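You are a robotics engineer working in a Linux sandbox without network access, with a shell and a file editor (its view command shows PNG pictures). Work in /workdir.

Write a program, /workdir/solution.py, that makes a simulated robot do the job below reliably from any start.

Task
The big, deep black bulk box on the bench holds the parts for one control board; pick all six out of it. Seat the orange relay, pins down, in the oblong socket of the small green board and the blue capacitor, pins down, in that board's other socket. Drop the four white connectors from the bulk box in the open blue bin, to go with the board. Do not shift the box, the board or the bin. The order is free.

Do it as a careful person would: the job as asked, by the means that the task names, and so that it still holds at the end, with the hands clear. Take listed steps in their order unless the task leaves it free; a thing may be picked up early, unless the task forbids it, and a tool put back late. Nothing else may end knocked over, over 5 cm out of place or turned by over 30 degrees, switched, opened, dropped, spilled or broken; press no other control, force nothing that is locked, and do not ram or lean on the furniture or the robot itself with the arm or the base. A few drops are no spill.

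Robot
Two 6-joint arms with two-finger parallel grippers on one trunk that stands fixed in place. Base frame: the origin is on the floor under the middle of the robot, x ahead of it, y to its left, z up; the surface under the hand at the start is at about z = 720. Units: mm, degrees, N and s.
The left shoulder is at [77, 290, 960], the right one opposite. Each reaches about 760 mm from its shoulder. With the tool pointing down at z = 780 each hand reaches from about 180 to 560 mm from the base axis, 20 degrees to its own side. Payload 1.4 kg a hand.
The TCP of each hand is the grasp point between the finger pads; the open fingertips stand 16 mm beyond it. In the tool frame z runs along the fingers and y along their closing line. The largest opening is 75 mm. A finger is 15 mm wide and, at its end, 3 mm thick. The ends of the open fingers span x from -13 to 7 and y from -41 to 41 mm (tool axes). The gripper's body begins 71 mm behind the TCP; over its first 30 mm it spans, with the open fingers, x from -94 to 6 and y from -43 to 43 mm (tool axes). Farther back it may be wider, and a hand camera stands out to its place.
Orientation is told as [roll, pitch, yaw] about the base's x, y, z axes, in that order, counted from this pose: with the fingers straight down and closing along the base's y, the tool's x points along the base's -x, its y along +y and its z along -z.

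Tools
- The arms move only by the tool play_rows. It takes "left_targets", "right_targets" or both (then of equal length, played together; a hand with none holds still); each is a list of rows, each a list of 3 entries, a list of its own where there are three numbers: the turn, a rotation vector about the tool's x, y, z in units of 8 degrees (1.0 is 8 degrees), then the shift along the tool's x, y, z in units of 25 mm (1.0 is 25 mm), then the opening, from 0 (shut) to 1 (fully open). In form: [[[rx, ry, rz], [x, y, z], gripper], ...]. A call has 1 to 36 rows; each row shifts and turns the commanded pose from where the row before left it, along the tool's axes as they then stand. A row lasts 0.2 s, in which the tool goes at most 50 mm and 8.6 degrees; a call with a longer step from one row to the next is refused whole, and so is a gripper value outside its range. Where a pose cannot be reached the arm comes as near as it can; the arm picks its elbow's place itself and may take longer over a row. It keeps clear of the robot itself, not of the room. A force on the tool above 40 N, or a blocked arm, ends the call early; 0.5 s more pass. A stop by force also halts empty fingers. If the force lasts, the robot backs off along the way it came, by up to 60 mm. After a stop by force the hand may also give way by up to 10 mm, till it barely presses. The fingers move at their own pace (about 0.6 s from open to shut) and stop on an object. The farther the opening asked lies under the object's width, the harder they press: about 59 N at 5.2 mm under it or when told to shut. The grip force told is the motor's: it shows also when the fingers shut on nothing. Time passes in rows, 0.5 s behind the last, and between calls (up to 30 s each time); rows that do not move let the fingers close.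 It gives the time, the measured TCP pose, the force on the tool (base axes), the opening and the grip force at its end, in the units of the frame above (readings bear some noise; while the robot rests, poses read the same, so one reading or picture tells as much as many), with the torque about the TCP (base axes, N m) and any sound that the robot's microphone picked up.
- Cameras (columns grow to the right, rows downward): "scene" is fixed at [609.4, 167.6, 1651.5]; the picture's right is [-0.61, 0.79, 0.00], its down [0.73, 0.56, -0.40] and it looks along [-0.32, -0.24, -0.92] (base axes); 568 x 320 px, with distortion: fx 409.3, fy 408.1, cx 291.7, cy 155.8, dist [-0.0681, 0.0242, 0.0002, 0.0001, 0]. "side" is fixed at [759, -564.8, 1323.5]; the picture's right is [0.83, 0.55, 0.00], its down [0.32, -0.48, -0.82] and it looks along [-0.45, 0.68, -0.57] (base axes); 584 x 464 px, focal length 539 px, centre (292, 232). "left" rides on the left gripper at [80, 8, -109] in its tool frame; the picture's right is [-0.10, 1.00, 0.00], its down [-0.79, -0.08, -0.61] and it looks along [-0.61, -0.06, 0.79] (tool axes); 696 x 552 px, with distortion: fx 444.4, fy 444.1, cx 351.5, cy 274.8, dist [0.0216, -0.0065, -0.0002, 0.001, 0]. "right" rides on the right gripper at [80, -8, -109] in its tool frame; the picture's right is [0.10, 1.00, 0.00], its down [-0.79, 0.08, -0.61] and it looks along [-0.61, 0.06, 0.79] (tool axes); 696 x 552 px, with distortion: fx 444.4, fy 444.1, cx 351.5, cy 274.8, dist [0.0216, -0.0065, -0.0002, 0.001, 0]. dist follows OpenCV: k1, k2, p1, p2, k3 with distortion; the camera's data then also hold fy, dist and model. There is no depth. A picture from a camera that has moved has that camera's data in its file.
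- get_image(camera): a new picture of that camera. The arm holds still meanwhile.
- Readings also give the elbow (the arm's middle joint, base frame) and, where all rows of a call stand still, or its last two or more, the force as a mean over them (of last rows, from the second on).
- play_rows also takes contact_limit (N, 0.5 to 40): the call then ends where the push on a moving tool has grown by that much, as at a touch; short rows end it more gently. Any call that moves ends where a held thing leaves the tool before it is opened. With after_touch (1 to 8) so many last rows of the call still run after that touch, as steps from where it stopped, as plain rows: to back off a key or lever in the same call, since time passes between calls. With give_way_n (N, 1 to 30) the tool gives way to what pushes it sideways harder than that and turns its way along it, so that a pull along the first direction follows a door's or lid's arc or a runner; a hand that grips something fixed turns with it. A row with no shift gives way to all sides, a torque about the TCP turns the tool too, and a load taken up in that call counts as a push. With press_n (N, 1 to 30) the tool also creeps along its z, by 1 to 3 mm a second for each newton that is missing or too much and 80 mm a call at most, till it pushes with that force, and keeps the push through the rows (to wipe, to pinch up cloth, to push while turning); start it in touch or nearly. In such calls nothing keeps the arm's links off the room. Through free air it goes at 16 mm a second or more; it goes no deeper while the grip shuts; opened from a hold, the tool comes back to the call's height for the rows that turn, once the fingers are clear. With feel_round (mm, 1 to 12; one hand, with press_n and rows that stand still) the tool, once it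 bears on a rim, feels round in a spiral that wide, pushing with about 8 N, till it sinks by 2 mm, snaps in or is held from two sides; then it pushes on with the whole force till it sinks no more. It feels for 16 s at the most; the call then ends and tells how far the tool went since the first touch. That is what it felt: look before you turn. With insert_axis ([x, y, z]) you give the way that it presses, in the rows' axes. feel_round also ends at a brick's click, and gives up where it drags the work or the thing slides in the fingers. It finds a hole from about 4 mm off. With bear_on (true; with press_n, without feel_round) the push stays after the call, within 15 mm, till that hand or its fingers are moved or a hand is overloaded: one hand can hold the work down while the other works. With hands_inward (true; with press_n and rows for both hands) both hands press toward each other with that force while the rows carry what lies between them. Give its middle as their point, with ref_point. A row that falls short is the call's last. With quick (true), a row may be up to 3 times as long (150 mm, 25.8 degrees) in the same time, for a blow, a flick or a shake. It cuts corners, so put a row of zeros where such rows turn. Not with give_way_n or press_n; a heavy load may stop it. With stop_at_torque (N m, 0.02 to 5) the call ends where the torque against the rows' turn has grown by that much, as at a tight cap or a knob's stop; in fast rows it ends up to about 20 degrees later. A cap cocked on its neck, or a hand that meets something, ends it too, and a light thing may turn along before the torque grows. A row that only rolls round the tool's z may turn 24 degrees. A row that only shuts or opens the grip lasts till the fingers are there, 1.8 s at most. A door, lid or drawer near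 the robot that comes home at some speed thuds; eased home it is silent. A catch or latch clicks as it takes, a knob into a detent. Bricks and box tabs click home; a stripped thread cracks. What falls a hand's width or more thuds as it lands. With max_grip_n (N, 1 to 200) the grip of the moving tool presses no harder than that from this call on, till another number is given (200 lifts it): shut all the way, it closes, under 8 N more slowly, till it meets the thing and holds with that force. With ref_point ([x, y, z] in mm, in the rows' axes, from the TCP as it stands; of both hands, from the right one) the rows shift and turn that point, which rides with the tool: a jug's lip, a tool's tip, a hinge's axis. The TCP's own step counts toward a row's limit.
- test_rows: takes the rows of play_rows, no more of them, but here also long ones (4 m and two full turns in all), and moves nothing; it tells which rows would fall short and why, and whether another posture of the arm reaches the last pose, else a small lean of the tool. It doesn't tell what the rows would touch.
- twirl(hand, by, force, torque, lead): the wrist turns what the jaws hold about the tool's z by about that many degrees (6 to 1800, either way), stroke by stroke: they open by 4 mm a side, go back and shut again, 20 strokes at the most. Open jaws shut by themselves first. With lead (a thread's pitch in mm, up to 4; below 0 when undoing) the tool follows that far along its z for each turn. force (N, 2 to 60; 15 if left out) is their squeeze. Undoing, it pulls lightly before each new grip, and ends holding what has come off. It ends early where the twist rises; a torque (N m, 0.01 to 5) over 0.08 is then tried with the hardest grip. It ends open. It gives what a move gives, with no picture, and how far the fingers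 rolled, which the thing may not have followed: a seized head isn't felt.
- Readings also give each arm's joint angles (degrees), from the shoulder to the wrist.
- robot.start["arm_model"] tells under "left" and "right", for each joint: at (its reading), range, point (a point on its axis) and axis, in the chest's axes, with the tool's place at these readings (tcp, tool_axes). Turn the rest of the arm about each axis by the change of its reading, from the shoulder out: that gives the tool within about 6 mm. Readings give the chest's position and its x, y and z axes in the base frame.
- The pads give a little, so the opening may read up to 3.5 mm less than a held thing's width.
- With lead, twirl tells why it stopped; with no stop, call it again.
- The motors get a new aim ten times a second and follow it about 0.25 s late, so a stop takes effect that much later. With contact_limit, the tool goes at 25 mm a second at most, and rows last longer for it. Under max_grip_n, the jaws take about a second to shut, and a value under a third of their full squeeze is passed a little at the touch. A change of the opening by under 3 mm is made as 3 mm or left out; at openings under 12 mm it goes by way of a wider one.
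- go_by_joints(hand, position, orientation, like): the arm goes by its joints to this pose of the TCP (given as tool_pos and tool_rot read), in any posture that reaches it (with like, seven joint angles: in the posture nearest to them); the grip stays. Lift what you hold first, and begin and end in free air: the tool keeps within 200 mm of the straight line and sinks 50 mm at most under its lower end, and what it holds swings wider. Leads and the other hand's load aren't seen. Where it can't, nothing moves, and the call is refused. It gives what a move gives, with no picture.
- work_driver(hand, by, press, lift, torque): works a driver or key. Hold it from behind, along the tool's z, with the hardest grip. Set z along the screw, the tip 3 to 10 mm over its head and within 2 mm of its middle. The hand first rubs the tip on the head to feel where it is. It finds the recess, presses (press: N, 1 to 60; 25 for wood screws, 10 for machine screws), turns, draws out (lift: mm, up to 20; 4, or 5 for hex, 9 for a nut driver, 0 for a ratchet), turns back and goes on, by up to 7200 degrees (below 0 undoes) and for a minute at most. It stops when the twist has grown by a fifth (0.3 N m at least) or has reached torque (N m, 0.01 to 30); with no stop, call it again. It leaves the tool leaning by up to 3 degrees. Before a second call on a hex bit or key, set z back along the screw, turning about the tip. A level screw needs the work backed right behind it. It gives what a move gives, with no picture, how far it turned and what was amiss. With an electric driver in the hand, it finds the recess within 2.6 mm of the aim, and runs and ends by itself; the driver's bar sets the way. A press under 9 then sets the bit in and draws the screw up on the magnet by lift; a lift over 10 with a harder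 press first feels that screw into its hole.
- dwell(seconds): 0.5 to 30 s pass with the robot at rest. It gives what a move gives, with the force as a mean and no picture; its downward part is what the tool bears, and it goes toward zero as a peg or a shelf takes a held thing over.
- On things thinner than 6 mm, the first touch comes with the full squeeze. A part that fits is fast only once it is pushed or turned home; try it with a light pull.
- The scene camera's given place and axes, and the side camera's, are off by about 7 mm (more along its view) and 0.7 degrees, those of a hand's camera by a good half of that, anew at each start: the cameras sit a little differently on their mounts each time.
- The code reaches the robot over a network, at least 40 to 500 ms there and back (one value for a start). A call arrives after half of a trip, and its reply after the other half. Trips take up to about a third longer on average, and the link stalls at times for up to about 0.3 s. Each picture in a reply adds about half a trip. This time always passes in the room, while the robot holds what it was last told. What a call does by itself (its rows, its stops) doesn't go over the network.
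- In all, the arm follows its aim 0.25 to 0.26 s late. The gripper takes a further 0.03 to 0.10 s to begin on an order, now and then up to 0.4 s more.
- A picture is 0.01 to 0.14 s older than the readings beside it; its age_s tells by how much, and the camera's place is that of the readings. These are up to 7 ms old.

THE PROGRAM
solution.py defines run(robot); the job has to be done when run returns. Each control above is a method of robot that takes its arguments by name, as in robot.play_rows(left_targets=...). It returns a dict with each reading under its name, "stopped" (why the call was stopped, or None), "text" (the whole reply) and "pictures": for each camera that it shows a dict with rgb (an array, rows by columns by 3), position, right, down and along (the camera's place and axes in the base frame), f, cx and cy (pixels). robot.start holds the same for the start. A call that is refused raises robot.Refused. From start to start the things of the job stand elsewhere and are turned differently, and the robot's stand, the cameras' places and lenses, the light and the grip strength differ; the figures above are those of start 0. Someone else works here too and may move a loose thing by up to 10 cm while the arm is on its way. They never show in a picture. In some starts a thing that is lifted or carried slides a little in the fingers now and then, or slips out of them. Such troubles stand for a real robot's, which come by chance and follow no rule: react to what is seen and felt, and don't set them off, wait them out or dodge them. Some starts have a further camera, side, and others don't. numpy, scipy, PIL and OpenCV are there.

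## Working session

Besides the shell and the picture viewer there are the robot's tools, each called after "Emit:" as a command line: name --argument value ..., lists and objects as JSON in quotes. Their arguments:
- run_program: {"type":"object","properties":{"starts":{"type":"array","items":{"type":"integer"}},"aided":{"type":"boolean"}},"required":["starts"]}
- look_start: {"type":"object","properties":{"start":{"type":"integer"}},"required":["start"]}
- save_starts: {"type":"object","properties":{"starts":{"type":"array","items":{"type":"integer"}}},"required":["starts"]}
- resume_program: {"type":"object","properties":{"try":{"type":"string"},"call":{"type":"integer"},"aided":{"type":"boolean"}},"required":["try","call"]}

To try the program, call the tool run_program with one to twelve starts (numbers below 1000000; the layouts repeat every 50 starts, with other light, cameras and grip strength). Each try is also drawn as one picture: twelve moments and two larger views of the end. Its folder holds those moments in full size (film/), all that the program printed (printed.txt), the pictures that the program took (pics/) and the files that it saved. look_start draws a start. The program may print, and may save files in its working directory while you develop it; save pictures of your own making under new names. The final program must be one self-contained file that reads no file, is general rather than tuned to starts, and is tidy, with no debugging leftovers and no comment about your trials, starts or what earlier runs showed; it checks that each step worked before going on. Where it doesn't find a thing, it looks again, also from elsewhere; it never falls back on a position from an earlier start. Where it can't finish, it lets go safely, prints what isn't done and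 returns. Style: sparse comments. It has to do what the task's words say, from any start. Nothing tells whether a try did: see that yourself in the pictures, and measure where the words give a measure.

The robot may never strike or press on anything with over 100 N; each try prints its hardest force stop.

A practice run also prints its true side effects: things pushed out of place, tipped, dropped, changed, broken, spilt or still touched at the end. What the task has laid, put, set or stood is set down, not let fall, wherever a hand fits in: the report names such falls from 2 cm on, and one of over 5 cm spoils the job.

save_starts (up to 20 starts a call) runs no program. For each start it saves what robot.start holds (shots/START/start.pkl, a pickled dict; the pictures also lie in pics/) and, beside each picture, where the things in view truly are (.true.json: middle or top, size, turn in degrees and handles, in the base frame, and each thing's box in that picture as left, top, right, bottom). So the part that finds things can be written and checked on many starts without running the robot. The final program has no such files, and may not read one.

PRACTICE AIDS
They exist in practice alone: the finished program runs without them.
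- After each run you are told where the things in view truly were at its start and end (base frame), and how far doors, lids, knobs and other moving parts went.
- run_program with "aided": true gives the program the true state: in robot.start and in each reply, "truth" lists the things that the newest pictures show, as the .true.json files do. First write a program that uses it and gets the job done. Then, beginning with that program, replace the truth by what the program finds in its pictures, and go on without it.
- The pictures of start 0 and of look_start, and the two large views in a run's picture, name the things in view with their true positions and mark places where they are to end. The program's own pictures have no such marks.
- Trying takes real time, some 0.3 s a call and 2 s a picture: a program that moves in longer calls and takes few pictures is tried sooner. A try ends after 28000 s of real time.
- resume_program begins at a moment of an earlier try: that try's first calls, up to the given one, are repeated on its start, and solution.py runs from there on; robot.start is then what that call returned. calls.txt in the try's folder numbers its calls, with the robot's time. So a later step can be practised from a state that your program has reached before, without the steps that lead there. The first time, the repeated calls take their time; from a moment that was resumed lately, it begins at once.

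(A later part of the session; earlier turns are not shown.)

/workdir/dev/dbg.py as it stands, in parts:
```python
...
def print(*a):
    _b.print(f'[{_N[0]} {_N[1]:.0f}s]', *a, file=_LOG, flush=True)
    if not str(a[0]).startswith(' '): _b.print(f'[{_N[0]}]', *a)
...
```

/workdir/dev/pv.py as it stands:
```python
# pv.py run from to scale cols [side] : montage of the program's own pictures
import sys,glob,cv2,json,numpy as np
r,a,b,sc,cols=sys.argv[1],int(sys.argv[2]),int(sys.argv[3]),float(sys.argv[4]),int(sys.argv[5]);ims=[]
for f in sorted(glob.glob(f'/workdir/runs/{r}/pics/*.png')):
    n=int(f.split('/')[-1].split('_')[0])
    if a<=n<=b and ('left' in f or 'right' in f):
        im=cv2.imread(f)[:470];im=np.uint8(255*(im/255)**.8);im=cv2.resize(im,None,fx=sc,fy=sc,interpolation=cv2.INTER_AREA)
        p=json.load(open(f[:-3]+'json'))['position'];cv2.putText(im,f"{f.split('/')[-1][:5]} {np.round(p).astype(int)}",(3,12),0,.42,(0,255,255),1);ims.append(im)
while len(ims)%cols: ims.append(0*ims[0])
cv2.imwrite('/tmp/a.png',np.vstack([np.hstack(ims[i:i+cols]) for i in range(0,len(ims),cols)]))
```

View /tmp/a.png

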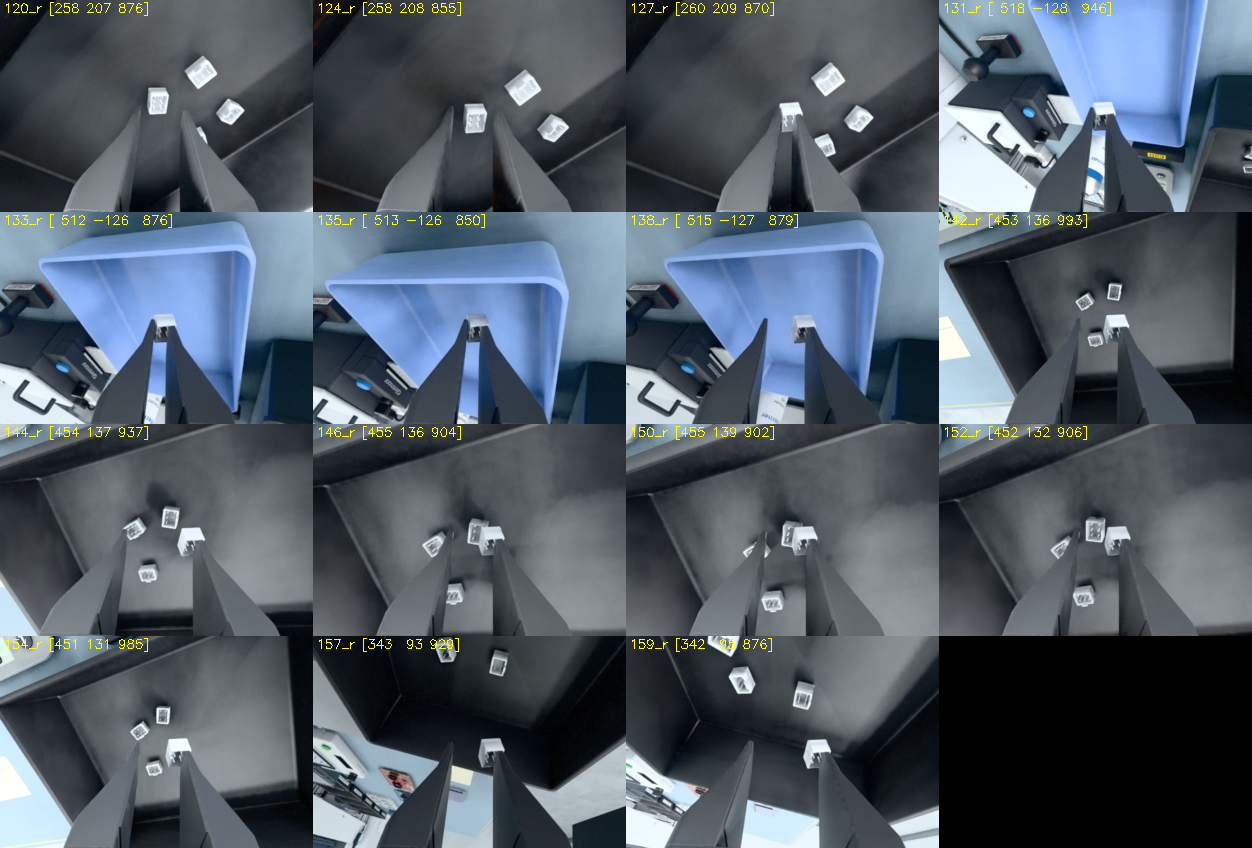

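```bash
cd /workdir/dev; cat > pc.py <<'E'
import sys,glob
r=sys.argv[1];P=sorted(f.split('/')[-1] for f in glob.glob(f'/workdir/runs/{r}/pics/*.png') if '/000_' not in f)
C=[l.split() for l in open(f'/workdir/runs/{r}/calls.txt') if 'get_image' in l]
print(len(P),len(C),[(p[:5],c[0],c[1]) for p,c in zip(P,C) if int(sys.argv[2])<=int(p[:3])<=int(sys.argv[3])])
E
python pc.py 026_start42 116 142; python - <<'E'
import cv2,numpy as np
ims=[cv2.resize(cv2.imread(f'/workdir/runs/026_start42/pics/{n}_right.png')[190:340,285:435],None,fx=2.8,fy=2.8,interpolation=cv2.INTER_CUBIC) for n in (124,127,131,135,138,142)]
cv2.imwrite('/tmp/a.png',np.uint8(255*(np.vstack([np.hstack(ims[:3]),np.hstack(ims[3:])])/255)**.8))
E
cd ../runs; grep -h -o -E "hold [0-9]+/[0-9]+ w[0-9.]+ \[[^]]*\] d\[ *-?0.0 +-?0.0 +-?0.0" 019*/log.txt 02[134]*/log.txt | awk '{print $3,$4,$5,$6,$7}' | uniq | awk '{print $1}' | sort | uniq -c | sort -k2 | tr '\n' ' ' | tr -s ' '
```

```text
249 249 [('116_r', '94', '168.5'), ('118_r', '96', '171.4'), ('120_r', '98', '174.0'), ('124_r', '101', '178.9'), ('127_r', '104', '182.8'), ('131_r', '107', '191.6'), ('133_r', '109', '195.2'), ('135_r', '111', '197.5'), ('138_r', '114', '201.5'), ('142_r', '117', '209.4')]
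 1 w13.2 5 w13.3 75 w13.4 37 w13.5 25 w13.6 24 w13.7 11 w13.8 25 w13.9 13 w14.0 12 w14.1 2 w14.2 2 w14.3 1 w14.4 1 w14.6 1 w14.7 8 w16.1 35 w16.2 29 w16.3 19 w16.4 18 w16.5 8 w16.6 1 w16.7 1 w17.1 5 w17.2 8 w17.3 22 w17.4 4 w17.5 6 w27.8 4 w27.9 6 w28.0 9 w28.1 1 w28.7 1 w29.0 1 w29.3 
```

View /tmp/a.png

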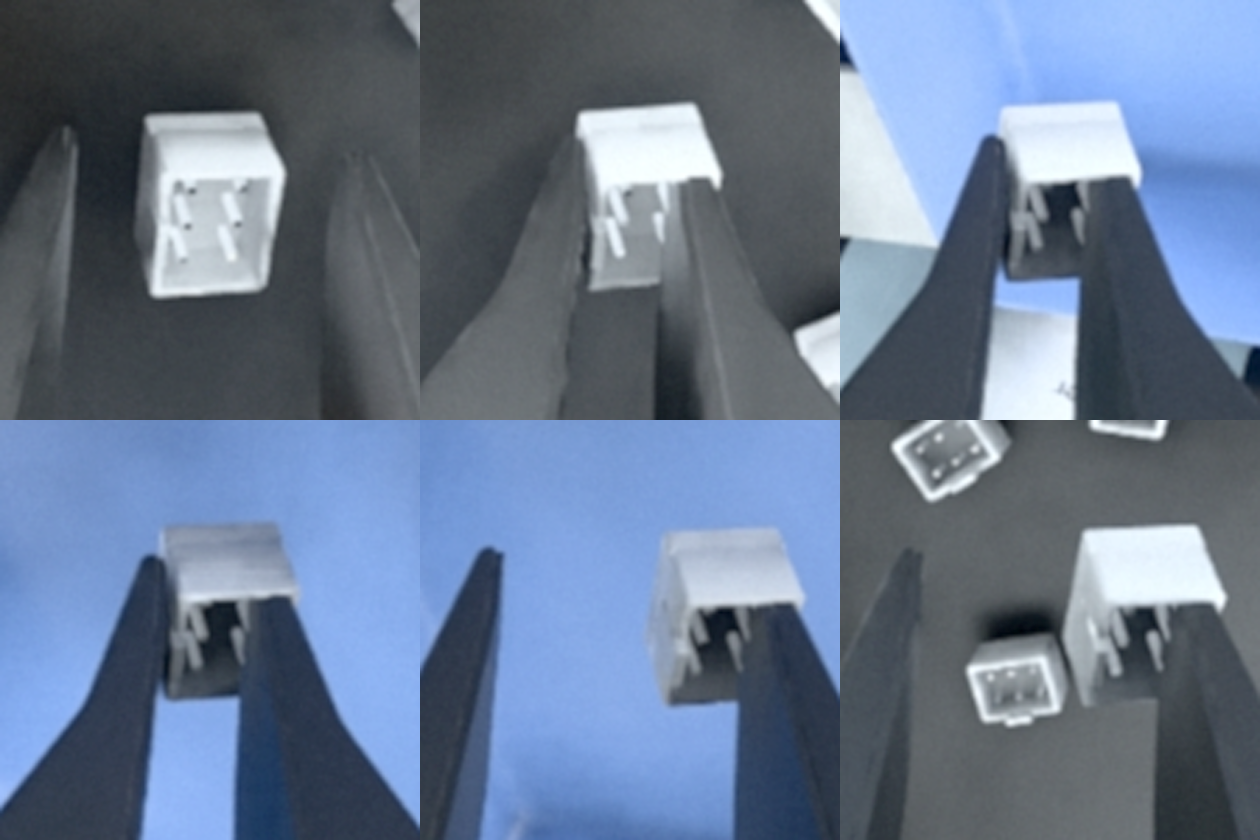

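View /workdir/runs/026_start48/film.png

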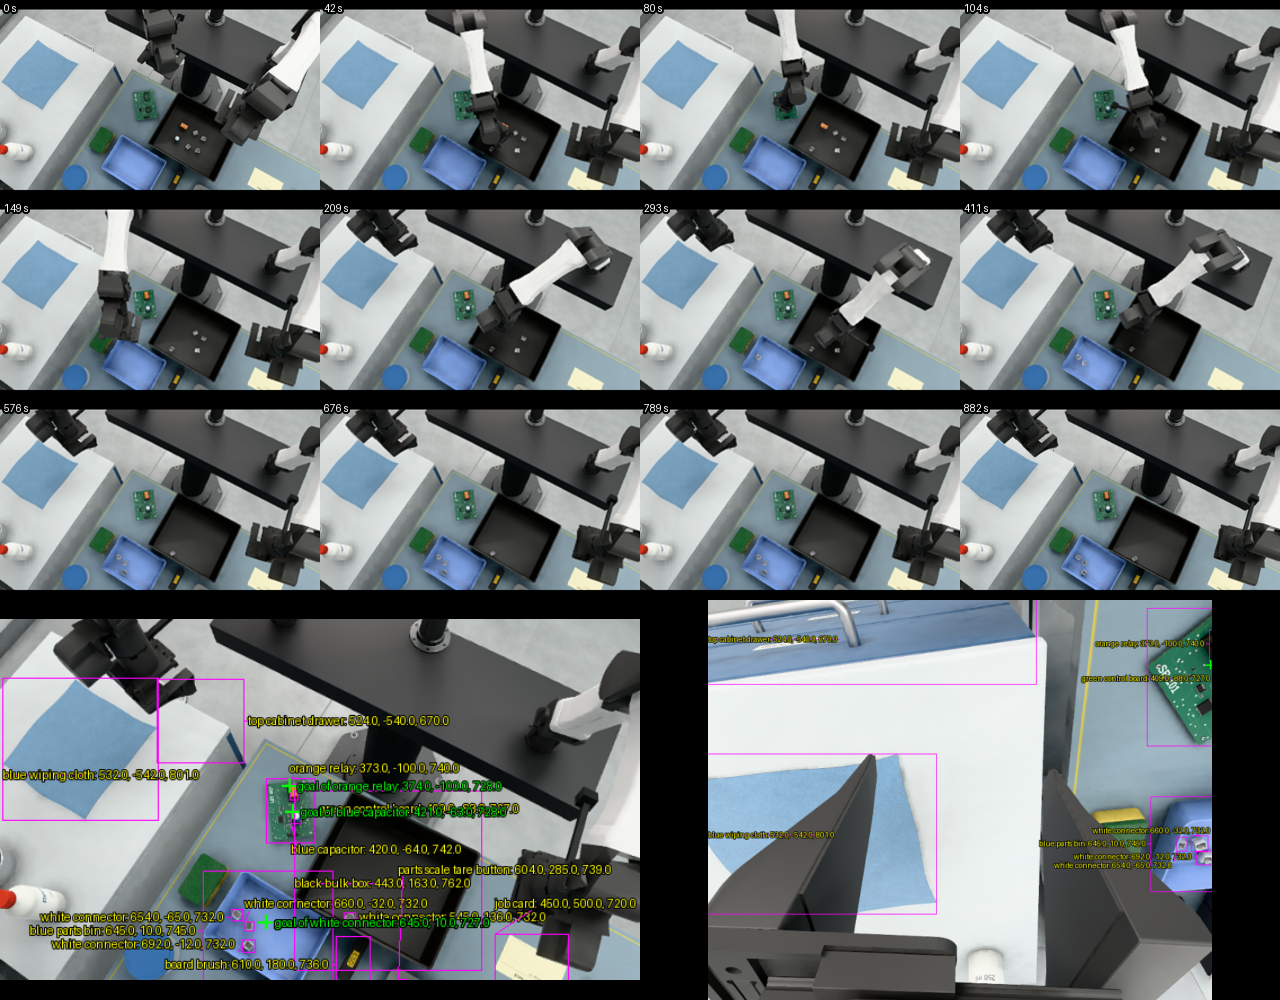

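```bash
cd /workdir/dev; python pc.py 026_start48 100 700 | tr -d "'" | cut -c1-6000; python pv.py 026_start48 108 175 0.36 5
```

```text
149 149 [(101_r, 79, 149.4), (104_l, 82, 157.1), (107_l, 84, 161.3), (109_l, 86, 164.6), (112_l, 88, 167.7), (115_l, 91, 173.3), (117_l, 93, 176.4), (121_l, 96, 182.2), (125_l, 99, 187.2), (128_l, 102, 193.8), (131_l, 104, 198.2), (133_l, 106, 201.1), (136_l, 109, 205.7), (141_r, 113, 218.3), (144_r, 115, 223.9), (146_r, 117, 227.3), (148_r, 119, 230.5), (152_r, 122, 236.2), (155_r, 125, 240.8), (159_r, 128, 248.9), (161_r, 130, 252.9), (163_r, 132, 255.7), (166_r, 135, 261.1), (171_l, 139, 271.9), (173_l, 141, 278.2), (176_l, 143, 281.4), (178_l, 145, 284.4), (181_l, 148, 290.4), (185_l, 151, 295.7), (188_l, 154, 306.1), (191_l, 156, 310.6), (193_l, 158, 313.4), (196_l, 161, 318.0), (201_r, 165, 330.3), (203_r, 167, 334.2), (205_r, 169, 337.6), (207_r, 171, 340.5), (210_r, 174, 346.4), (214_r, 177, 351.2), (217_r, 180, 358.0), (219_r, 182, 362.0), (221_r, 184, 364.9), (225_r, 187, 369.4), (229_l, 191, 380.1), (231_l, 193, 384.7), (233_l, 195, 388.0), (236_l, 197, 391.0), (238_l, 199, 394.4), (241_l, 202, 399.4), (244_l, 205, 407.0), (246_l, 207, 411.4), (249_l, 209, 414.3), (252_l, 212, 418.9), (256_r, 216, 431.8), (259_r, 218, 436.9), (261_r, 220, 440.1), (263_r, 222, 443.3), (265_r, 224, 446.8), (267_r, 226, 449.2), (270_r, 229, 455.1), (273_r, 232, 459.6), (277_r, 235, 467.8), (279_r, 237, 471.8), (281_r, 239, 474.6), (284_r, 242, 479.6), (289_l, 246, 491.8), (292_r, 249, 503.2), (294_r, 251, 506.1), (296_r, 253, 509.3), (300_r, 256, 515.2), (302_r, 258, 518.3), (305_r, 261, 524.0), (307_r, 263, 527.0), (310_r, 266, 533.0), (314_r, 270, 541.2), (317_r, 272, 547.1), (320_l, 275, 557.1), (323_l, 278, 565.4), (328_l, 283, 574.4), (334_l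, 288, 583.5), (339_l, 293, 592.6), (344_l, 298, 601.9), (350_l, 303, 611.0), (354_l, 307, 620.1), (356_l, 309, 623.0), (358_l, 311, 626.2), (361_r, 314, 635.6), (366_l, 318, 646.0), (369_r, 321, 653.0), (371_r, 323, 656.5), (373_r, 325, 660.2), (377_l, 329, 669.7), (383_l, 334, 678.8), (388_l, 339, 687.9), (393_l, 344, 697.0), (398_l, 349, 706.1), (404_l, 354, 715.3), (409_l, 359, 724.5), (414_l, 364, 733.7), (419_l, 369, 742.8), (422_r, 372, 749.9), (425_r, 374, 753.4), (427_r, 376, 757.2), (431_l, 380, 767.0), (436_l, 385, 776.2), (441_l, 390, 785.3), (447_l, 395, 794.6), (452_l, 400, 803.9), (457_l, 405, 813.2), (462_l, 410, 822.4), (468_l, 415, 831.6), (472_l, 419, 840.7), (474_l, 421, 843.7), (476_l, 423, 846.6), (479_l, 426, 852.2), (483_l, 430, 860.7), (486_r, 433, 870.3), (488_r, 435, 873.9), (491_r, 437, 877.7)]
```

View /tmp/a.png

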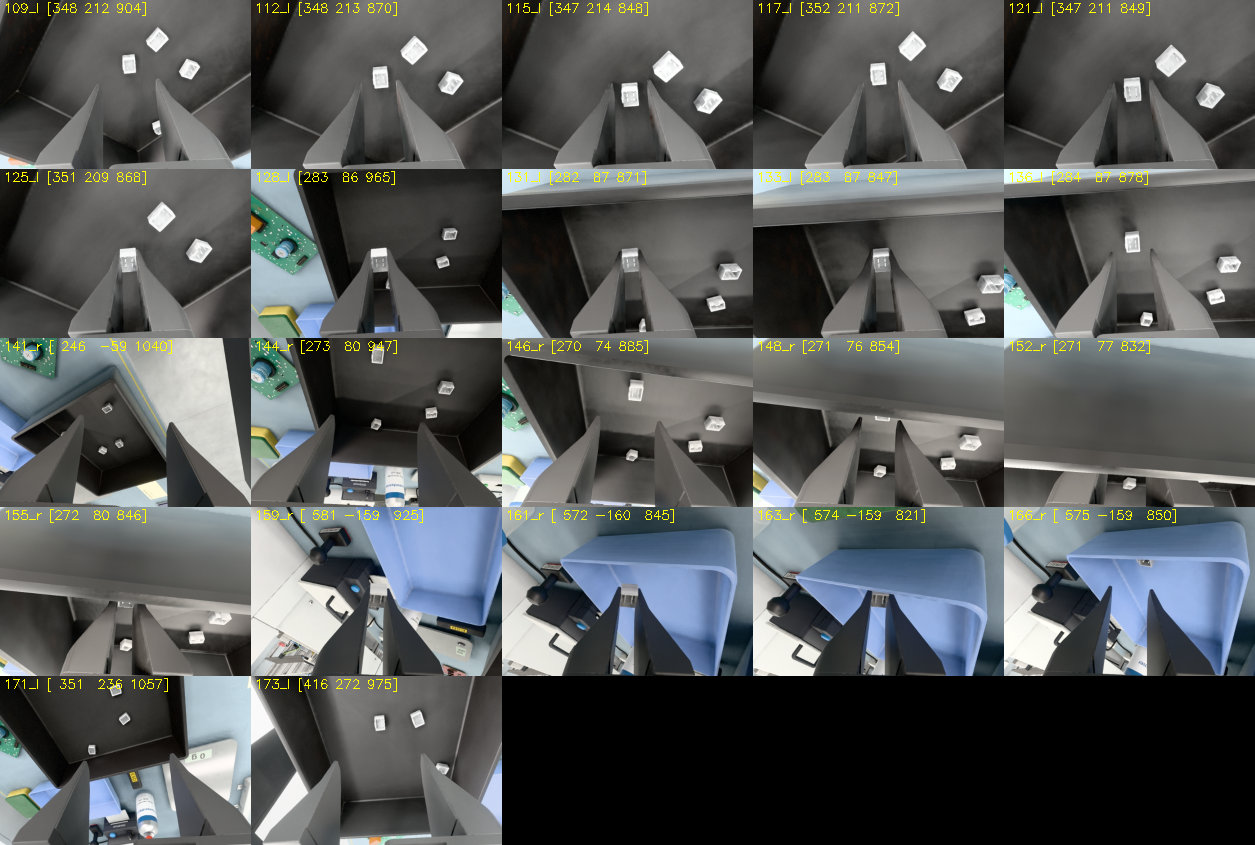

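```bash
cd /workdir/dev; ls; wc -l src/*; cat src/6_arm.py src/7_plan.py
```

```text
an.py
ba.pkl
ba.py
bc.py
be.py
build.sh
bx.py
bxv.py
cb.py
common.py
cov.py
crop.py
crop2.py
crop3.py
crop4.py
cv.py
cz.py
cz2.py
cz3.py
dbg.py
e.py
ed.py
em.py
en.py
fg.py
fr.py
geo.py
gm.py
gr.py
gt.py
hs.py
inj.py
ins.py
lg.sh
mf.sh
old
pc.py
pl.py
pv.py
rb.py
rec.py
rm.py
rp.py
slip.py
sol.py
src
src_012
src_019
src_020
src_021
src_023
src_025
t1.py
t10.py
t11.py
t12.py
t13.py
t14.py
t15.py
t16.py
t17.py
t18.py
t2.py
t3.py
t4.py
t5.py
t6.py
t7.py
t8.py
t9.py
tc.py
trk.py
v.py
vis0.py
vm.py
wall.py
wb.py
x1.py
x2.py
   61 src/1_geo.py
   77 src/2_kinds.py
  256 src/3_vis.py
   45 src/4_chain.py
  238 src/5_scene.py
   66 src/6_arm.py
  118 src/7_plan.py
  337 src/8_hand.py
  139 src/9_job.py
 1337 total
class Setback(Exception):
    """A step did not work out."""


class Missing(Setback):
    """A search from all viewpoints was in vain."""


class Arm:
    """Moves one arm along paths of joint readings, making up for the joints' friction and droop."""

    FRICTION = np.array([0.25, 0.75, 0.65, 0.5, 0.35, 0.28])
    REST = np.array([-10.0, 13, 94, 73, 90, 0])

    def __init__(self, robot, side):
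        self.robot, self.side, start = robot, side, robot.start
        self.chain = Chain(start["arm_model"][side], np.array(start["chest position"], float))
        self.read(start)
        self.goal, self.aim, self.opening = self.q, self.chain.forward(self.q), OPEN
        self.lead, self.droop = np.zeros(6), np.zeros(6)

    def read(self, reply):
        position, angles, self.width = (reply[f"{self.side}_{key}"] for key in ("tool_pos", "tool_rot", "gripper_width"))
        self.q = self.chain.inverse(pose(position, Rotation.from_euler("xyz", angles, degrees=True).as_matrix() @ DOWN))

    def rows_through(self, aims):
        """The rows that take the commanded pose through these poses."""
        for aim in aims:
            parts = 2
            while parts > 1:
                step = nudge_of(inv(self.aim) @ aim)
                parts = np.ceil(max(norm(step[:3]) / 48, norm(step[3:]) / 8.2, 1))
                self.aim = self.aim @ nudge(step / parts)
                yield [(step[3:] / parts / 8).tolist(), (step[:3] / parts / 25).tolist(), self.opening / OPEN]

    def play(self, path, learn=0.7):
        """Follow the path; learn is the share of the last stop's error that is taken as droop on the way."""
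        aims, correction = [], learn * (self.goal - self.q) / len(path)
        for q in path:
            self.lead = np.clip(self.lead + 5 * (q - self.goal), -self.FRICTION, self.FRICTION)
            self.goal, self.droop = q, self.droop + correction
            aims.append(self.chain.forward(q + self.droop + self.lead))
        rows, before = self.rows_through(aims + aims[-1:]), self.aim
        while batch := list(itertools.islice(rows, 36)):
            try:
                reply = self.robot.play_rows(**{f"{self.side}_targets": batch})
            except self.robot.Refused as refusal:
                self.halt(before, refusal)
            self.read(reply)
            if reply["stopped"]:
                self.halt(self.chain.forward(self.q), reply["stopped"])
            before = self.aim

    def halt(self, aim, reason):
        self.goal, self.aim, self.lead, self.droop = self.q, aim, np.zeros(6), np.zeros(6)
        raise Setback(reason)

    def grip(self, opening):
        self.opening = float(min(opening, OPEN))
        self.play([self.goal] * 3, learn=0)


def eased(count):
    return (1 - np.cos(np.linspace(0, np.pi, int(count) + 1)[1:, None])) / 2


@functools.lru_cache
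def gripper_points(opening):
    """Points along the gripper's edges, and the room to keep around each."""
    finger = [[(x, y + opening / 2, z) for x, y in ((a, 0), (a, thick), (b, thick), (b, 0))]
              for z, a, b, thick in [*FINGER_SECTIONS[:3], (-27, -87, 6, 14), (-55, -87, 6, 25)]]
    body = [[(-94, -y, z), (-94, y, z), (6, y, z), (6, -y, z)] for z, y in ((-71, 45), (-100, 60), (-190, 45))]
    camera = [[(x, -y, -122 - z), (x, y, -122 - z), (x, y, z - 122), (x, -y, z - 122)]
              for x, y, z in ((6, 15, 8), (76, 15, 8), (76, 28, 20), (116, 28, 20))]
    lines = []
    for rings in (np.array(finger), np.array(finger) * [1, -1, 1], np.array(body), np.array(camera)):
        pairs = np.concatenate([np.stack([rings, np.roll(rings, 1, axis=1)], 2), np.stack([rings[1:], rings[:-1]], 2)])
        lines += [np.linspace(a, b, int(norm(a - b) / (6 + norm(a + b) / 20)) + 2) for a, b in pairs.reshape(-1, 2, 3)]
    points = np.unique(np.concatenate(lines).round(1), axis=0)
    return points, np.minimum(1 + 0.08 * norm(points - PINCH, axis=1), 8)


def tip_height(tool):
    return apply(tool, block((12, 20), TIP, TIP))[:, 2].min()


def grasps(kind, T):
    """The ways to pinch a resting part: a cost, the tool's pose, and the part's width between the pads."""
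    if kind is not CAPACITOR:
        sides = [(T[:3, i], kind.size[i]) for i in (0, 1) if abs(T[2, i]) < 0.7]
    elif abs(T[2, 2]) < 0.7:
        sides = [(np.cross(Z, T[:3, 2]), kind.size[0])]
    else:
        sides = [(turn(Z * yaw) @ X, kind.size[0]) for yaw in range(0, 180, 15)]
    skews = {CONNECTOR: (0, -18, 18, -36, 36), RELAY: (0, -15, 15), CAPACITOR: (0,)}[kind]
    corners = apply(T, kind.corners)
    depth = max(corners[:, 2].max() - 12.5, corners[:, 2].min() + 4)
    for (across, size), flip, skew in itertools.product(sides, (0, 180), skews):
        heading = turn(Z * (angle_about(Z, Y, across) + flip + skew))
        width = round(np.ptp(corners @ heading @ Y)) if skew else size
        cocking = 1 / 3 if kind is CONNECTOR else width / 18  # a rolled or skewed hand may hold a part awry
        for lean, roll in itertools.product((0, 8, 16, 24, 34, 42, -10, -22), (0, -12, 12, -24, 24)):
            tool = pose(apply(T, kind.middle), heading @ turn(X * roll) @ turn(-Y * lean) @ DOWN) @ pose(-PINCH)
            yield (abs(roll) + 1.5 * abs(skew)) * cocking, raised(tool, depth - tip_height(tool)), width


def squared(kind, hold):
    """A part's pose in tool axes once the fingers have drawn it to their middle and square to their pads."""
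    across = hold[1, :3] * (1, 1, 0) if kind is CAPACITOR else hold[1, :3].round()
    hold = turned(np.degrees(np.cross(hold[:3, :3] @ across / norm(across), Y)), PINCH) @ hold
    return pose(-Y * apply(hold, kind.middle)) @ hold


class Planner:
    """Weighs tool poses by reach, room and sight. The tool goes to and from each straight from above."""

    def __init__(self, scene, but=None, care=1.0):
        self.scene, self.care = scene, care
        solids = [solid((2000, 2000), 0, scene.bench), TRUNK]
        if scene.board.T is not None:  # furniture may stand beyond the board's end of the bench
            edge = apply(scene.board.T, BOARD.corners)[:, 1].min() - 30
            solids.append(solid((2000, 400), 0, scene.bench + 85, (0, min(edge, -280) - 200)))
        if scene.bin.T is not None:  # tall things may stand at the back of the bench
            solids.append(solid((400, 2000), 0, scene.bench + 160, (scene.bin.middle[0] + 240, 0)))
        self.into, self.half = map(np.array, zip(*[(pose(-middle), half) for middle, half in solids], *scene.blocks(but)))

    def room(self, points):
        local = points @ self.into[:, :3, :3].transpose(0, 2, 1) + self.into[:, None, :3, 3]
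        return norm((abs(local) - self.half[:, None]).clip(0), axis=2).min(axis=0)

    def strain(self, tool, bend=37):
        """A cost that grows towards the joints' limits and a stretched elbow."""
        q = self.scene.joints(tool, 1)
        spare = np.r_[q - self.scene.chain.range[:, 0] - 4, self.scene.chain.range[:, 1] - q - 4, q[2] - bend]
        return np.exp(-spare / 5).sum() if spare.min() > 0 else np.inf

    def above(self, tool):
        return raised(tool, max(self.scene.bench + CARRY - tool[2, 3], 0))

    def spare_room(self, tool, opening):
        points, margins = gripper_points(opening)
        return (self.room(apply(tool, points)) - self.care * margins).min()

    def cost(self, tool, opening):
        cost = self.strain(tool) + 10 * (1 + tool[2, 2])
        if cost == np.inf:
            return cost
        room = self.spare_room(tool, opening)
        if room < 0:
            return np.inf
        return cost + np.exp(-room / 3) + self.strain(self.above(tool), 27)

    def hidden(self, tool, point):
        """Whether something stands between the camera and a point, given in tool axes."""
        ray = np.linspace(self.scene.mount[:3, 3], point, 60)
        return self.room(apply(tool, ray[norm(ray - point, axis=1) > 35])).min() < 5

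    def cheapest(self, options, opening, limit=np.inf):
        """The best of the tool poses, each given with a cost of its own, and its whole cost."""
        best = None
        for extra, tool in sorted(options, key=lambda o: o[0] + 10 * o[1][2, 2]):
            if extra + 10 * (1 + tool[2, 2]) >= limit - 0.2:
                break
            cost = extra + self.cost(tool, opening)
            if cost < limit:
                best, limit = tool, cost
        return best, np.inf if best is None else limit

    def transfer(self, part, releases, limit=np.inf):
        """The best grasp of a part, in its own axes, for one of the releases that suit that hold."""
        best, T, costs = None, part.T, []
        for cost, tool, width in grasps(part.kind, T):
            cost += 2 * sum(norm(nudge_of(inv(tool) @ miss)) < 20 for miss in part.misses)
            cost += self.cost(tool, width + GAP) if cost < limit else 0
            if cost < limit:
                costs.append((cost + 3 * self.hidden(tool, PINCH), tool, width))
        for cost, tool, width in sorted(costs, key=lambda c: c[0]):
            if cost < limit:
                cost += self.cheapest(releases(squared(part.kind, inv(tool) @ T)), width + GAP, limit - cost)[1]
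                if cost < limit:
                    best, limit = (inv(T) @ tool, width), cost
        return best, np.inf if best is None else limit
```

```bash
cd /workdir/dev; cat src/8_hand.py | head -520
```

```text
class Hand(Arm):
    """An arm with its camera: finds, picks and places parts. hold is the held part's pose in tool axes."""

    def __init__(self, robot, side):
        super().__init__(robot, side)
        self.held = self.hold = self.gripped = self.picked_at = self.last_place = None
        self.looked_from, self.swing = self.q, 0
        first = robot.start["pictures"][side]
        self.told_mount, self.cast = inv(self.aim) @ told_pose(first), colour_cast(first)
        with contextlib.suppress(Setback):
            self.play(self.q + eased(10) * (self.REST - self.q))
        self.scene = Scene(self.chain, find_mount([View(p, self.cast) for p in (first, self.picture())], self.told_mount))
        look = self.take_in(first)
        for thing in (self.scene.board, self.scene.box, self.scene.bin):
            look.find_large(thing)
        self.scene.bin.forget()

    @property
    def tool(self):
        return self.scene.tool(self.q)

    def picture(self):
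        return self.robot.get_image(camera=self.side)["pictures"][self.side]

    def look(self):
        look = self.take_in(self.picture())
        self.q = look.q
        return look

    def take_in(self, picture):
        view, q = View(picture, self.cast), self.chain.inverse(told_pose(picture) @ inv(self.told_mount))
        view.mask_gripper(self.scene.mount, self.width)
        travel, self.looked_from, shields = norm(q - self.looked_from), q, []
        if self.held:
            self.check_hold(view, self.scene.tool(q) @ self.scene.mount)
            shields = [(inv(self.hold @ pose(self.held.kind.middle)) @ self.scene.mount, self.held.kind.size / 2 + 0.7)]
        return Look(self.scene, view, q, travel, shields)

    def check_hold(self, view, camera):
        """Notice a part that has left the fingers, and follow one that has slid in them."""
        kind, mount = self.held.kind, self.scene.mount
        if self.width < EMPTY:
            raise Setback(f"the {kind.name} slipped out")
        if kind is CONNECTOR:
            return
        level = turn(Y * angle_about(Y, self.gripped[:3, 2], Z)) @ self.gripped[:3, :3]
        blocks = [(into @ camera, half) for into, half in self.scene.blocks(grown=3)]
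        kept, slid = (Fit(view, kind, inv(mount) @ self.gripped, own_axes(level, sigmas), (reach, 12, 6, 4, 3, 2, 2), blocks)
                      for sigmas, reach in (((1, 0.2, 0.3, 0.3, 0.05, 0.3), 12), ((3, 0.3, 2, 1, 6, 1), 24)))
        if slid.quality > max(kept.quality + 0.2, 0.75):
            self.gripped = self.hold = mount @ slid.T
        elif kept.quality > 0.7:
            self.hold = mount @ kept.T

    def line(self, tool, pace=15, learn=0.7):
        start = self.scene.tool(self.goal)
        step = nudge_of(inv(start) @ tool)
        count = 4 + max(norm(step[:3]) / pace, norm(step[3:]) / 3)
        self.play([self.scene.joints(start @ nudge(s)) for s in step * eased(count)], learn)

    def rise(self):
        tool = self.scene.tool(self.goal)
        if tool[2, 3] < self.scene.bench + CARRY - 8:
            self.line(Planner(self.scene).above(tool))

    def travel(self, q):
        """Go to these joint angles by a way that stays over all things."""
        self.rise()
        planner = Planner(self.scene)
        path = self.goal + eased(4 + (abs(q - self.goal) / (4, 4, 5, 6, 6, 7)).max()) * (q - self.goal)
        self.play([self.scene.joints(planner.above(self.scene.tool(p))) for p in path])

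    def run_up(self, tool, learn=0.5):
        """Come to a pose with each joint's friction taken up the way that it turns in a descent."""
        q, high = self.scene.joints(tool), self.scene.joints(raised(tool, 8))
        back = high - 1.5 * self.FRICTION * np.sign(q - high + 0.1)
        self.play([*(self.goal + eased(2) * (back - self.goal)), back, *np.linspace(back, q, 5)[1:]], learn)

    def heading(self, point):
        return turn(Z * angle_about(Z, X, point - self.chain.point[0]))

    def look_from(self, tool):
        if tool is not None:
            self.rise()
            self.opening = self.opening if self.held else OPEN
            self.travel(self.scene.joints(tool))
        return self.look()

    def survey(self, point, swing=0, farthest=360):
        """Look at a point from high up, turned by swing about the upright through it."""
        planner, options, heading = Planner(self.scene), [], self.heading(point) @ turn(Z * swing)
        for lean, distance in itertools.product(range(-20, 50, 5), range(farthest, 270, -40)):
            sight = self.scene.mount[:3, 3] + distance * turn(-24 * Y) @ Z
            tool = planner.above(pose(point, heading @ turn(-Y * lean) @ DOWN) @ pose(-sight))
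            over_trunk = max(TRUNK[:, 0].sum() + 20 - (tool @ self.scene.mount)[0, 3], 0)
            options.append(((farthest - distance + over_trunk) / 35 + 5 * planner.hidden(tool, sight), tool))
        return self.look_from(planner.cheapest(options, OPEN)[0])

    def sweep(self, box):
        """Yield looks into the box: first at its middle, then at the parts of its floor that have shown least."""
        look = self.survey(apply(box, Z * FLOOR), self.swing)
        yield look
        planner, blocks = Planner(self.scene), self.scene.blocks()
        spots = apply(box, [(x, y, 10) for x in range(-108, 109, 12) for y in range(-126, 127, 12)])
        places = apply(box, list(itertools.product(range(-90, 111, 50), range(-120, 121, 60), (CARRY + 15, CARRY + 70))))
        tools = [pose(place, self.heading(place) @ turn(-Y * lean) @ turn(Z * spin) @ DOWN)
                 for place, lean, spin in itertools.product(places, (-10, 5, 20), range(-105, 106, 35))]
        tools = [self.tool] + [tool for tool in tools if planner.cost(tool, OPEN) < 3]
        shown = np.array([look.view.sees(apply(inv(camera), spots), [(into @ camera, half) for into, half in blocks])
                          for camera in np.array(tools) @ self.scene.mount])
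        best, weights = 0, np.ones(len(spots))
        for _ in range(5):
            weights[shown[best]] /= 30
            best = np.argmax(shown @ weights)
            yield self.look_from(tools[best])

    def search(self, thing):
        """Yield looks for a thing: at any hint of it, into the box, and all over the bench."""
        scene, base = self.scene, np.append(self.chain.point[0, :2], self.scene.bench)
        farthest = 440 if thing.kind is BOX else 360

        def at_hint():
            for swing in (0, 40, -40):
                hint, thing.hint = thing.hint, None
                if hint is not None:
                    yield self.survey(hint, swing, farthest)

        yield from at_hint()
        if thing.kind.small and scene.box.T is not None:
            yield from self.sweep(scene.box.T)
        for reach, angle in ((470, 25), (330, 45), (330, 10), (580, 40), (580, 10)):
            yield self.survey(base + turn(-Z * np.sign(base[1]) * angle) @ X * reach, self.swing, farthest)
            yield from at_hint()
        self.swing = wrap(self.swing + 40, 120)
        raise Missing(f"no {thing.kind.name} is to be found")

    def find(self, *things):
        """Make sure that these large things are all known."""
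        searches = {thing: self.search(thing) for thing in things}
        while thing := next((t for t in things if t.T is None), None):
            next(searches[thing]).find_large(thing)

    def spot_parts(self, look, wanted=None):
        """Find missing parts in their sockets, the box and the bin; failing that, one of the wanted kind anywhere."""
        def missing():
            return [t for t in self.scene.parts if t.kind is kind and t.T is None and t is not self.held]

        for kind in (RELAY, CAPACITOR, CONNECTOR):
            if kind in SOCKETS and missing():
                look.find_seated(*missing())
            if missing():
                look.find_small(missing())
            if kind is wanted and missing() and not self.scene.loose(kind):
                look.find_small(missing()[:1], anywhere=True)

    def find_part(self, kind):
        """Make sure that a part of this kind is known, not counting connectors in the bin."""
        search = self.search(max(self.scene.parts, key=lambda t: (t.kind is kind, t.hint is not None)))
        while not self.scene.loose(kind):
            self.spot_parts(next(search), kind)
        self.last_place = self.scene.loose(kind)[0].middle

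    def pick(self, part, grasp, width):
        planned = part.T
        part.misses.append(planned @ grasp)

        def target(height):
            self.spot_parts(self.look())
            if part.T is None or norm(nudge_of(inv(planned) @ part.T)) > 25:
                raise Setback(f"the {part.kind.name} is not where it was")
            if Planner(self.scene, part, 0.3).spare_room(part.T @ grasp, width + GAP) < 0:
                raise Setback(f"there is no room by the {part.kind.name}")
            return raised(part.T @ grasp, height)

        self.travel(self.scene.joints(Planner(self.scene).above(planned @ grasp)))
        self.opening = 50
        self.line(target(55))
        self.opening = width + GAP
        self.line(target(22))
        for attempt in range(4):
            hover = target(22)
            if attempt or norm((hover - self.tool)[:2, 3]) > 1.5:
                self.run_up(hover)
            self.line(part.T @ grasp, 6)
            miss = apply(self.tool, PINCH) - apply(target(0), PINCH)
            if norm(miss[:2]) < 3 and abs(miss[2]) < 3:
                return self.close_on(part, width)
            self.line(raised(part.T @ grasp, 22))
        raise Setback(f"the fingers miss the {part.kind.name}")

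    def close_on(self, part, width):
        self.grip(0)
        if not max(part.kind.size.min() - 5, width - 14) < self.width < width + 2:
            part.forget()
            raise Setback(f"the fingers do not hold the {part.kind.name}")
        self.held, self.picked_at = part, self.tool
        self.gripped = self.hold = squared(part.kind, inv(self.tool) @ part.T)
        part.T, part.hint, part.misses = None, None, []
        self.line(raised(self.scene.tool(self.goal), 15), 6)
        self.look()

    def lose_hold(self):
        self.last_place = self.held.hint = np.append(apply(self.tool, PINCH)[:2], self.scene.bench)
        self.held = None

    def let_go(self):
        self.lose_hold()
        self.grip(self.width + GAP + 2)
        self.line(raised(self.scene.tool(self.goal), 30), 8, 0)
        self.spot_parts(self.look())

    def seats(self, kind, hold):
        socket = self.scene.board.T @ SOCKETS[kind]
        return [(0, socket @ pose(R=turn(Z * yaw)) @ inv(hold)) for yaw in range(0, 360, 180 if kind is RELAY else 20)]

    def seated(self, kind):
        """Whether the part is seen to stand upright in its socket."""
        self.find(self.scene.board)
        self.find_part(kind)
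        if self.scene.board.T is None:
            raise Setback("the board is not where it was")
        T = inv(self.scene.board.T @ SOCKETS[kind]) @ self.scene.loose(kind)[0].T
        aligned = kind is CAPACITOR or abs(T[1, 0]) < 0.15
        return aligned and T[2, 2] > 0.99 and norm(apply(T, kind.middle) - kind.middle) < 2.8

    def carry_over(self, thing, releases):
        """Bring the held part over its best release at a thing; gives its pose there in the thing's axes."""
        for care in (1, 1, 0.7, 0.4):
            self.find(self.scene.box, thing)
            planner, planned = Planner(self.scene, care=care), thing.T
            tool = planner.cheapest(releases(self.hold), round(self.width) + GAP)[0]
            if tool is not None:
                place = inv(planned) @ tool @ self.hold
                self.travel(self.scene.joints(planner.above(tool)))
                self.look()
                if thing.T is not None and norm(nudge_of(inv(planned) @ thing.T)) < 10:
                    return place
        raise Setback(f"there is no way to the {thing.kind.name}")

    def insert(self):
        part, board = self.held, self.scene.board
        seat = self.carry_over(board, functools.partial(self.seats, part.kind))

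        def target(height):
            return raised(board.T @ aim @ inv(self.hold), height)

        def misfit():
            self.look()
            if not board.fresh:
                raise Setback("the board is not where it was")
            return nudge_of(inv(board.T @ aim) @ self.tool @ self.hold)

        # The camera is least sure of distances, so later tries vary along its line of sight.
        for offset in (0, -0.6, 0.8, -1.5, 1.8, -2.4):
            aim = seat @ pose(offset * np.cross(self.hold[1, :3], Z))
            self.line(target(35), 10, 0.7 * (self.tool[2, 3] > target(35)[2, 3]))
            misfit()
            self.line(target(RIM + 12))
            misfit()
            for attempt in range(14):
                self.run_up(target(RIM + 2), 0.7 if attempt == 1 else 0.35)
                allowed = (0.75 if part.kind is RELAY else 0.45) + 0.05 * attempt
                if norm((self.tool - target(0))[:2, 3]) < allowed + 0.3 and norm(misfit()[:2]) < allowed:
                    break
            for height in (1, -2):
                self.line(target(height), 3, 0)
                error = misfit()
                if norm(error[:2]) > (2 if error[2] > RIM / 2 else 4):
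                    break
                if error[2] < RIM / 2:
                    return self.let_go()
        raise Setback(f"the {part.kind.name} does not enter its socket")

    def drops(self, taken, hold):
        """Tool poses that hold a connector just over the bin's floor, away from the spots that are taken."""
        scene, base = self.scene, self.chain.point[0]
        spots = apply(scene.bin.T, [(x, y, FLOOR) for x in range(-68, 69, 17) for y in range(-38, 39, 19)])
        spots = [p for p in spots if all(norm((spot - p)[:2]) > 28 for spot in taken)]
        for spot in sorted(spots, key=lambda p: norm(p - base))[:20:2]:
            heading = self.heading(spot)
            for lean, spin in itertools.product((0, 12, 24, 36, 48), (0, -45, 45, -90, 90)):
                tool = pose(spot, heading @ turn(-Y * lean) @ turn(Z * spin) @ DOWN) @ pose(-apply(hold, CONNECTOR.middle))
                lowest = min(tip_height(tool), apply(tool @ hold, CONNECTOR.corners)[:, 2].min())
                for fall in (4, 14, 30):
                    release = raised(tool, spot[2] + fall - lowest)
                    camera = (release @ scene.mount)[:3, 3]
                    if camera[2] > scene.bench + BOX.size[2] + 30 or not scene.box.covers(camera, 30):
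                        yield fall / 6, release

    def stands(self, kind, near, slants, hold):
        """Tool poses that set a part on a free spot of the box's floor, the nearer to a point the better.

        From a small slant the part rocks upright; from a large one it lies down, with room beyond its top end.
        """
        scene = self.scene
        spots = apply(scene.box.T, [(x, y, FLOOR) for x in range(-50, 51, 25) for y in range(-69, 70, 23)])
        spots = [p for p in spots if all(norm((t.middle - p)[:2]) > 36 for t in scene.known() if t.kind.small)]
        gripper, margins = gripper_points(OPEN / 2)
        for slant in slants:
            rest = pose(R=turn(slant * hold[1, :3])) @ pose(-kind.middle)
            rest = raised(rest, -apply(rest, kind.corners)[:, 2].min())
            if (apply(rest @ inv(hold), gripper)[:, 2] < margins / 2).any():
                continue
            for R, spot in itertools.product([turn(Z * yaw) for yaw in range(0, 360, 20)], spots):
                if abs(slant) < 45 or R @ rest[:3, 2] * (1, 1, 0) @ (scene.box.middle - spot) > 45:
                    cost = abs(slant) / 6 + max(norm((spot - near)[:2]) - 430, 0) / 20
                    yield cost, pose(spot, R) @ rest @ inv(hold)

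    def put_into(self, container, releases):
        """Lower the held part into the box or the bin and let it go; gives the spot."""
        place = self.carry_over(container, releases)
        place = container.T @ place
        for height in (25, 0):
            self.line(raised(place @ inv(self.hold), height), 8)
            self.look()
        if norm((self.tool @ self.hold - place)[:3, 3]) > 15:
            raise Setback(f"the hand does not get down into the {container.kind.name}")
        self.let_go()
        return place[:3, 3]

    def undo_pick(self):
        self.travel(self.scene.joints(Planner(self.scene).above(self.picked_at)))
        self.line(raised(self.picked_at, 2), 8)
        self.let_go()

    def withdraw(self):
        """After a setback: open the fingers unless they hold a part, and rise."""
        for _ in range(3):
            if self.held and self.width < EMPTY:
                self.lose_hold()
            with contextlib.suppress(Setback):
                if not self.held and self.opening < 25:
                    self.grip(max(self.width + 10, 25))
                self.rise()
                return self.look()
```

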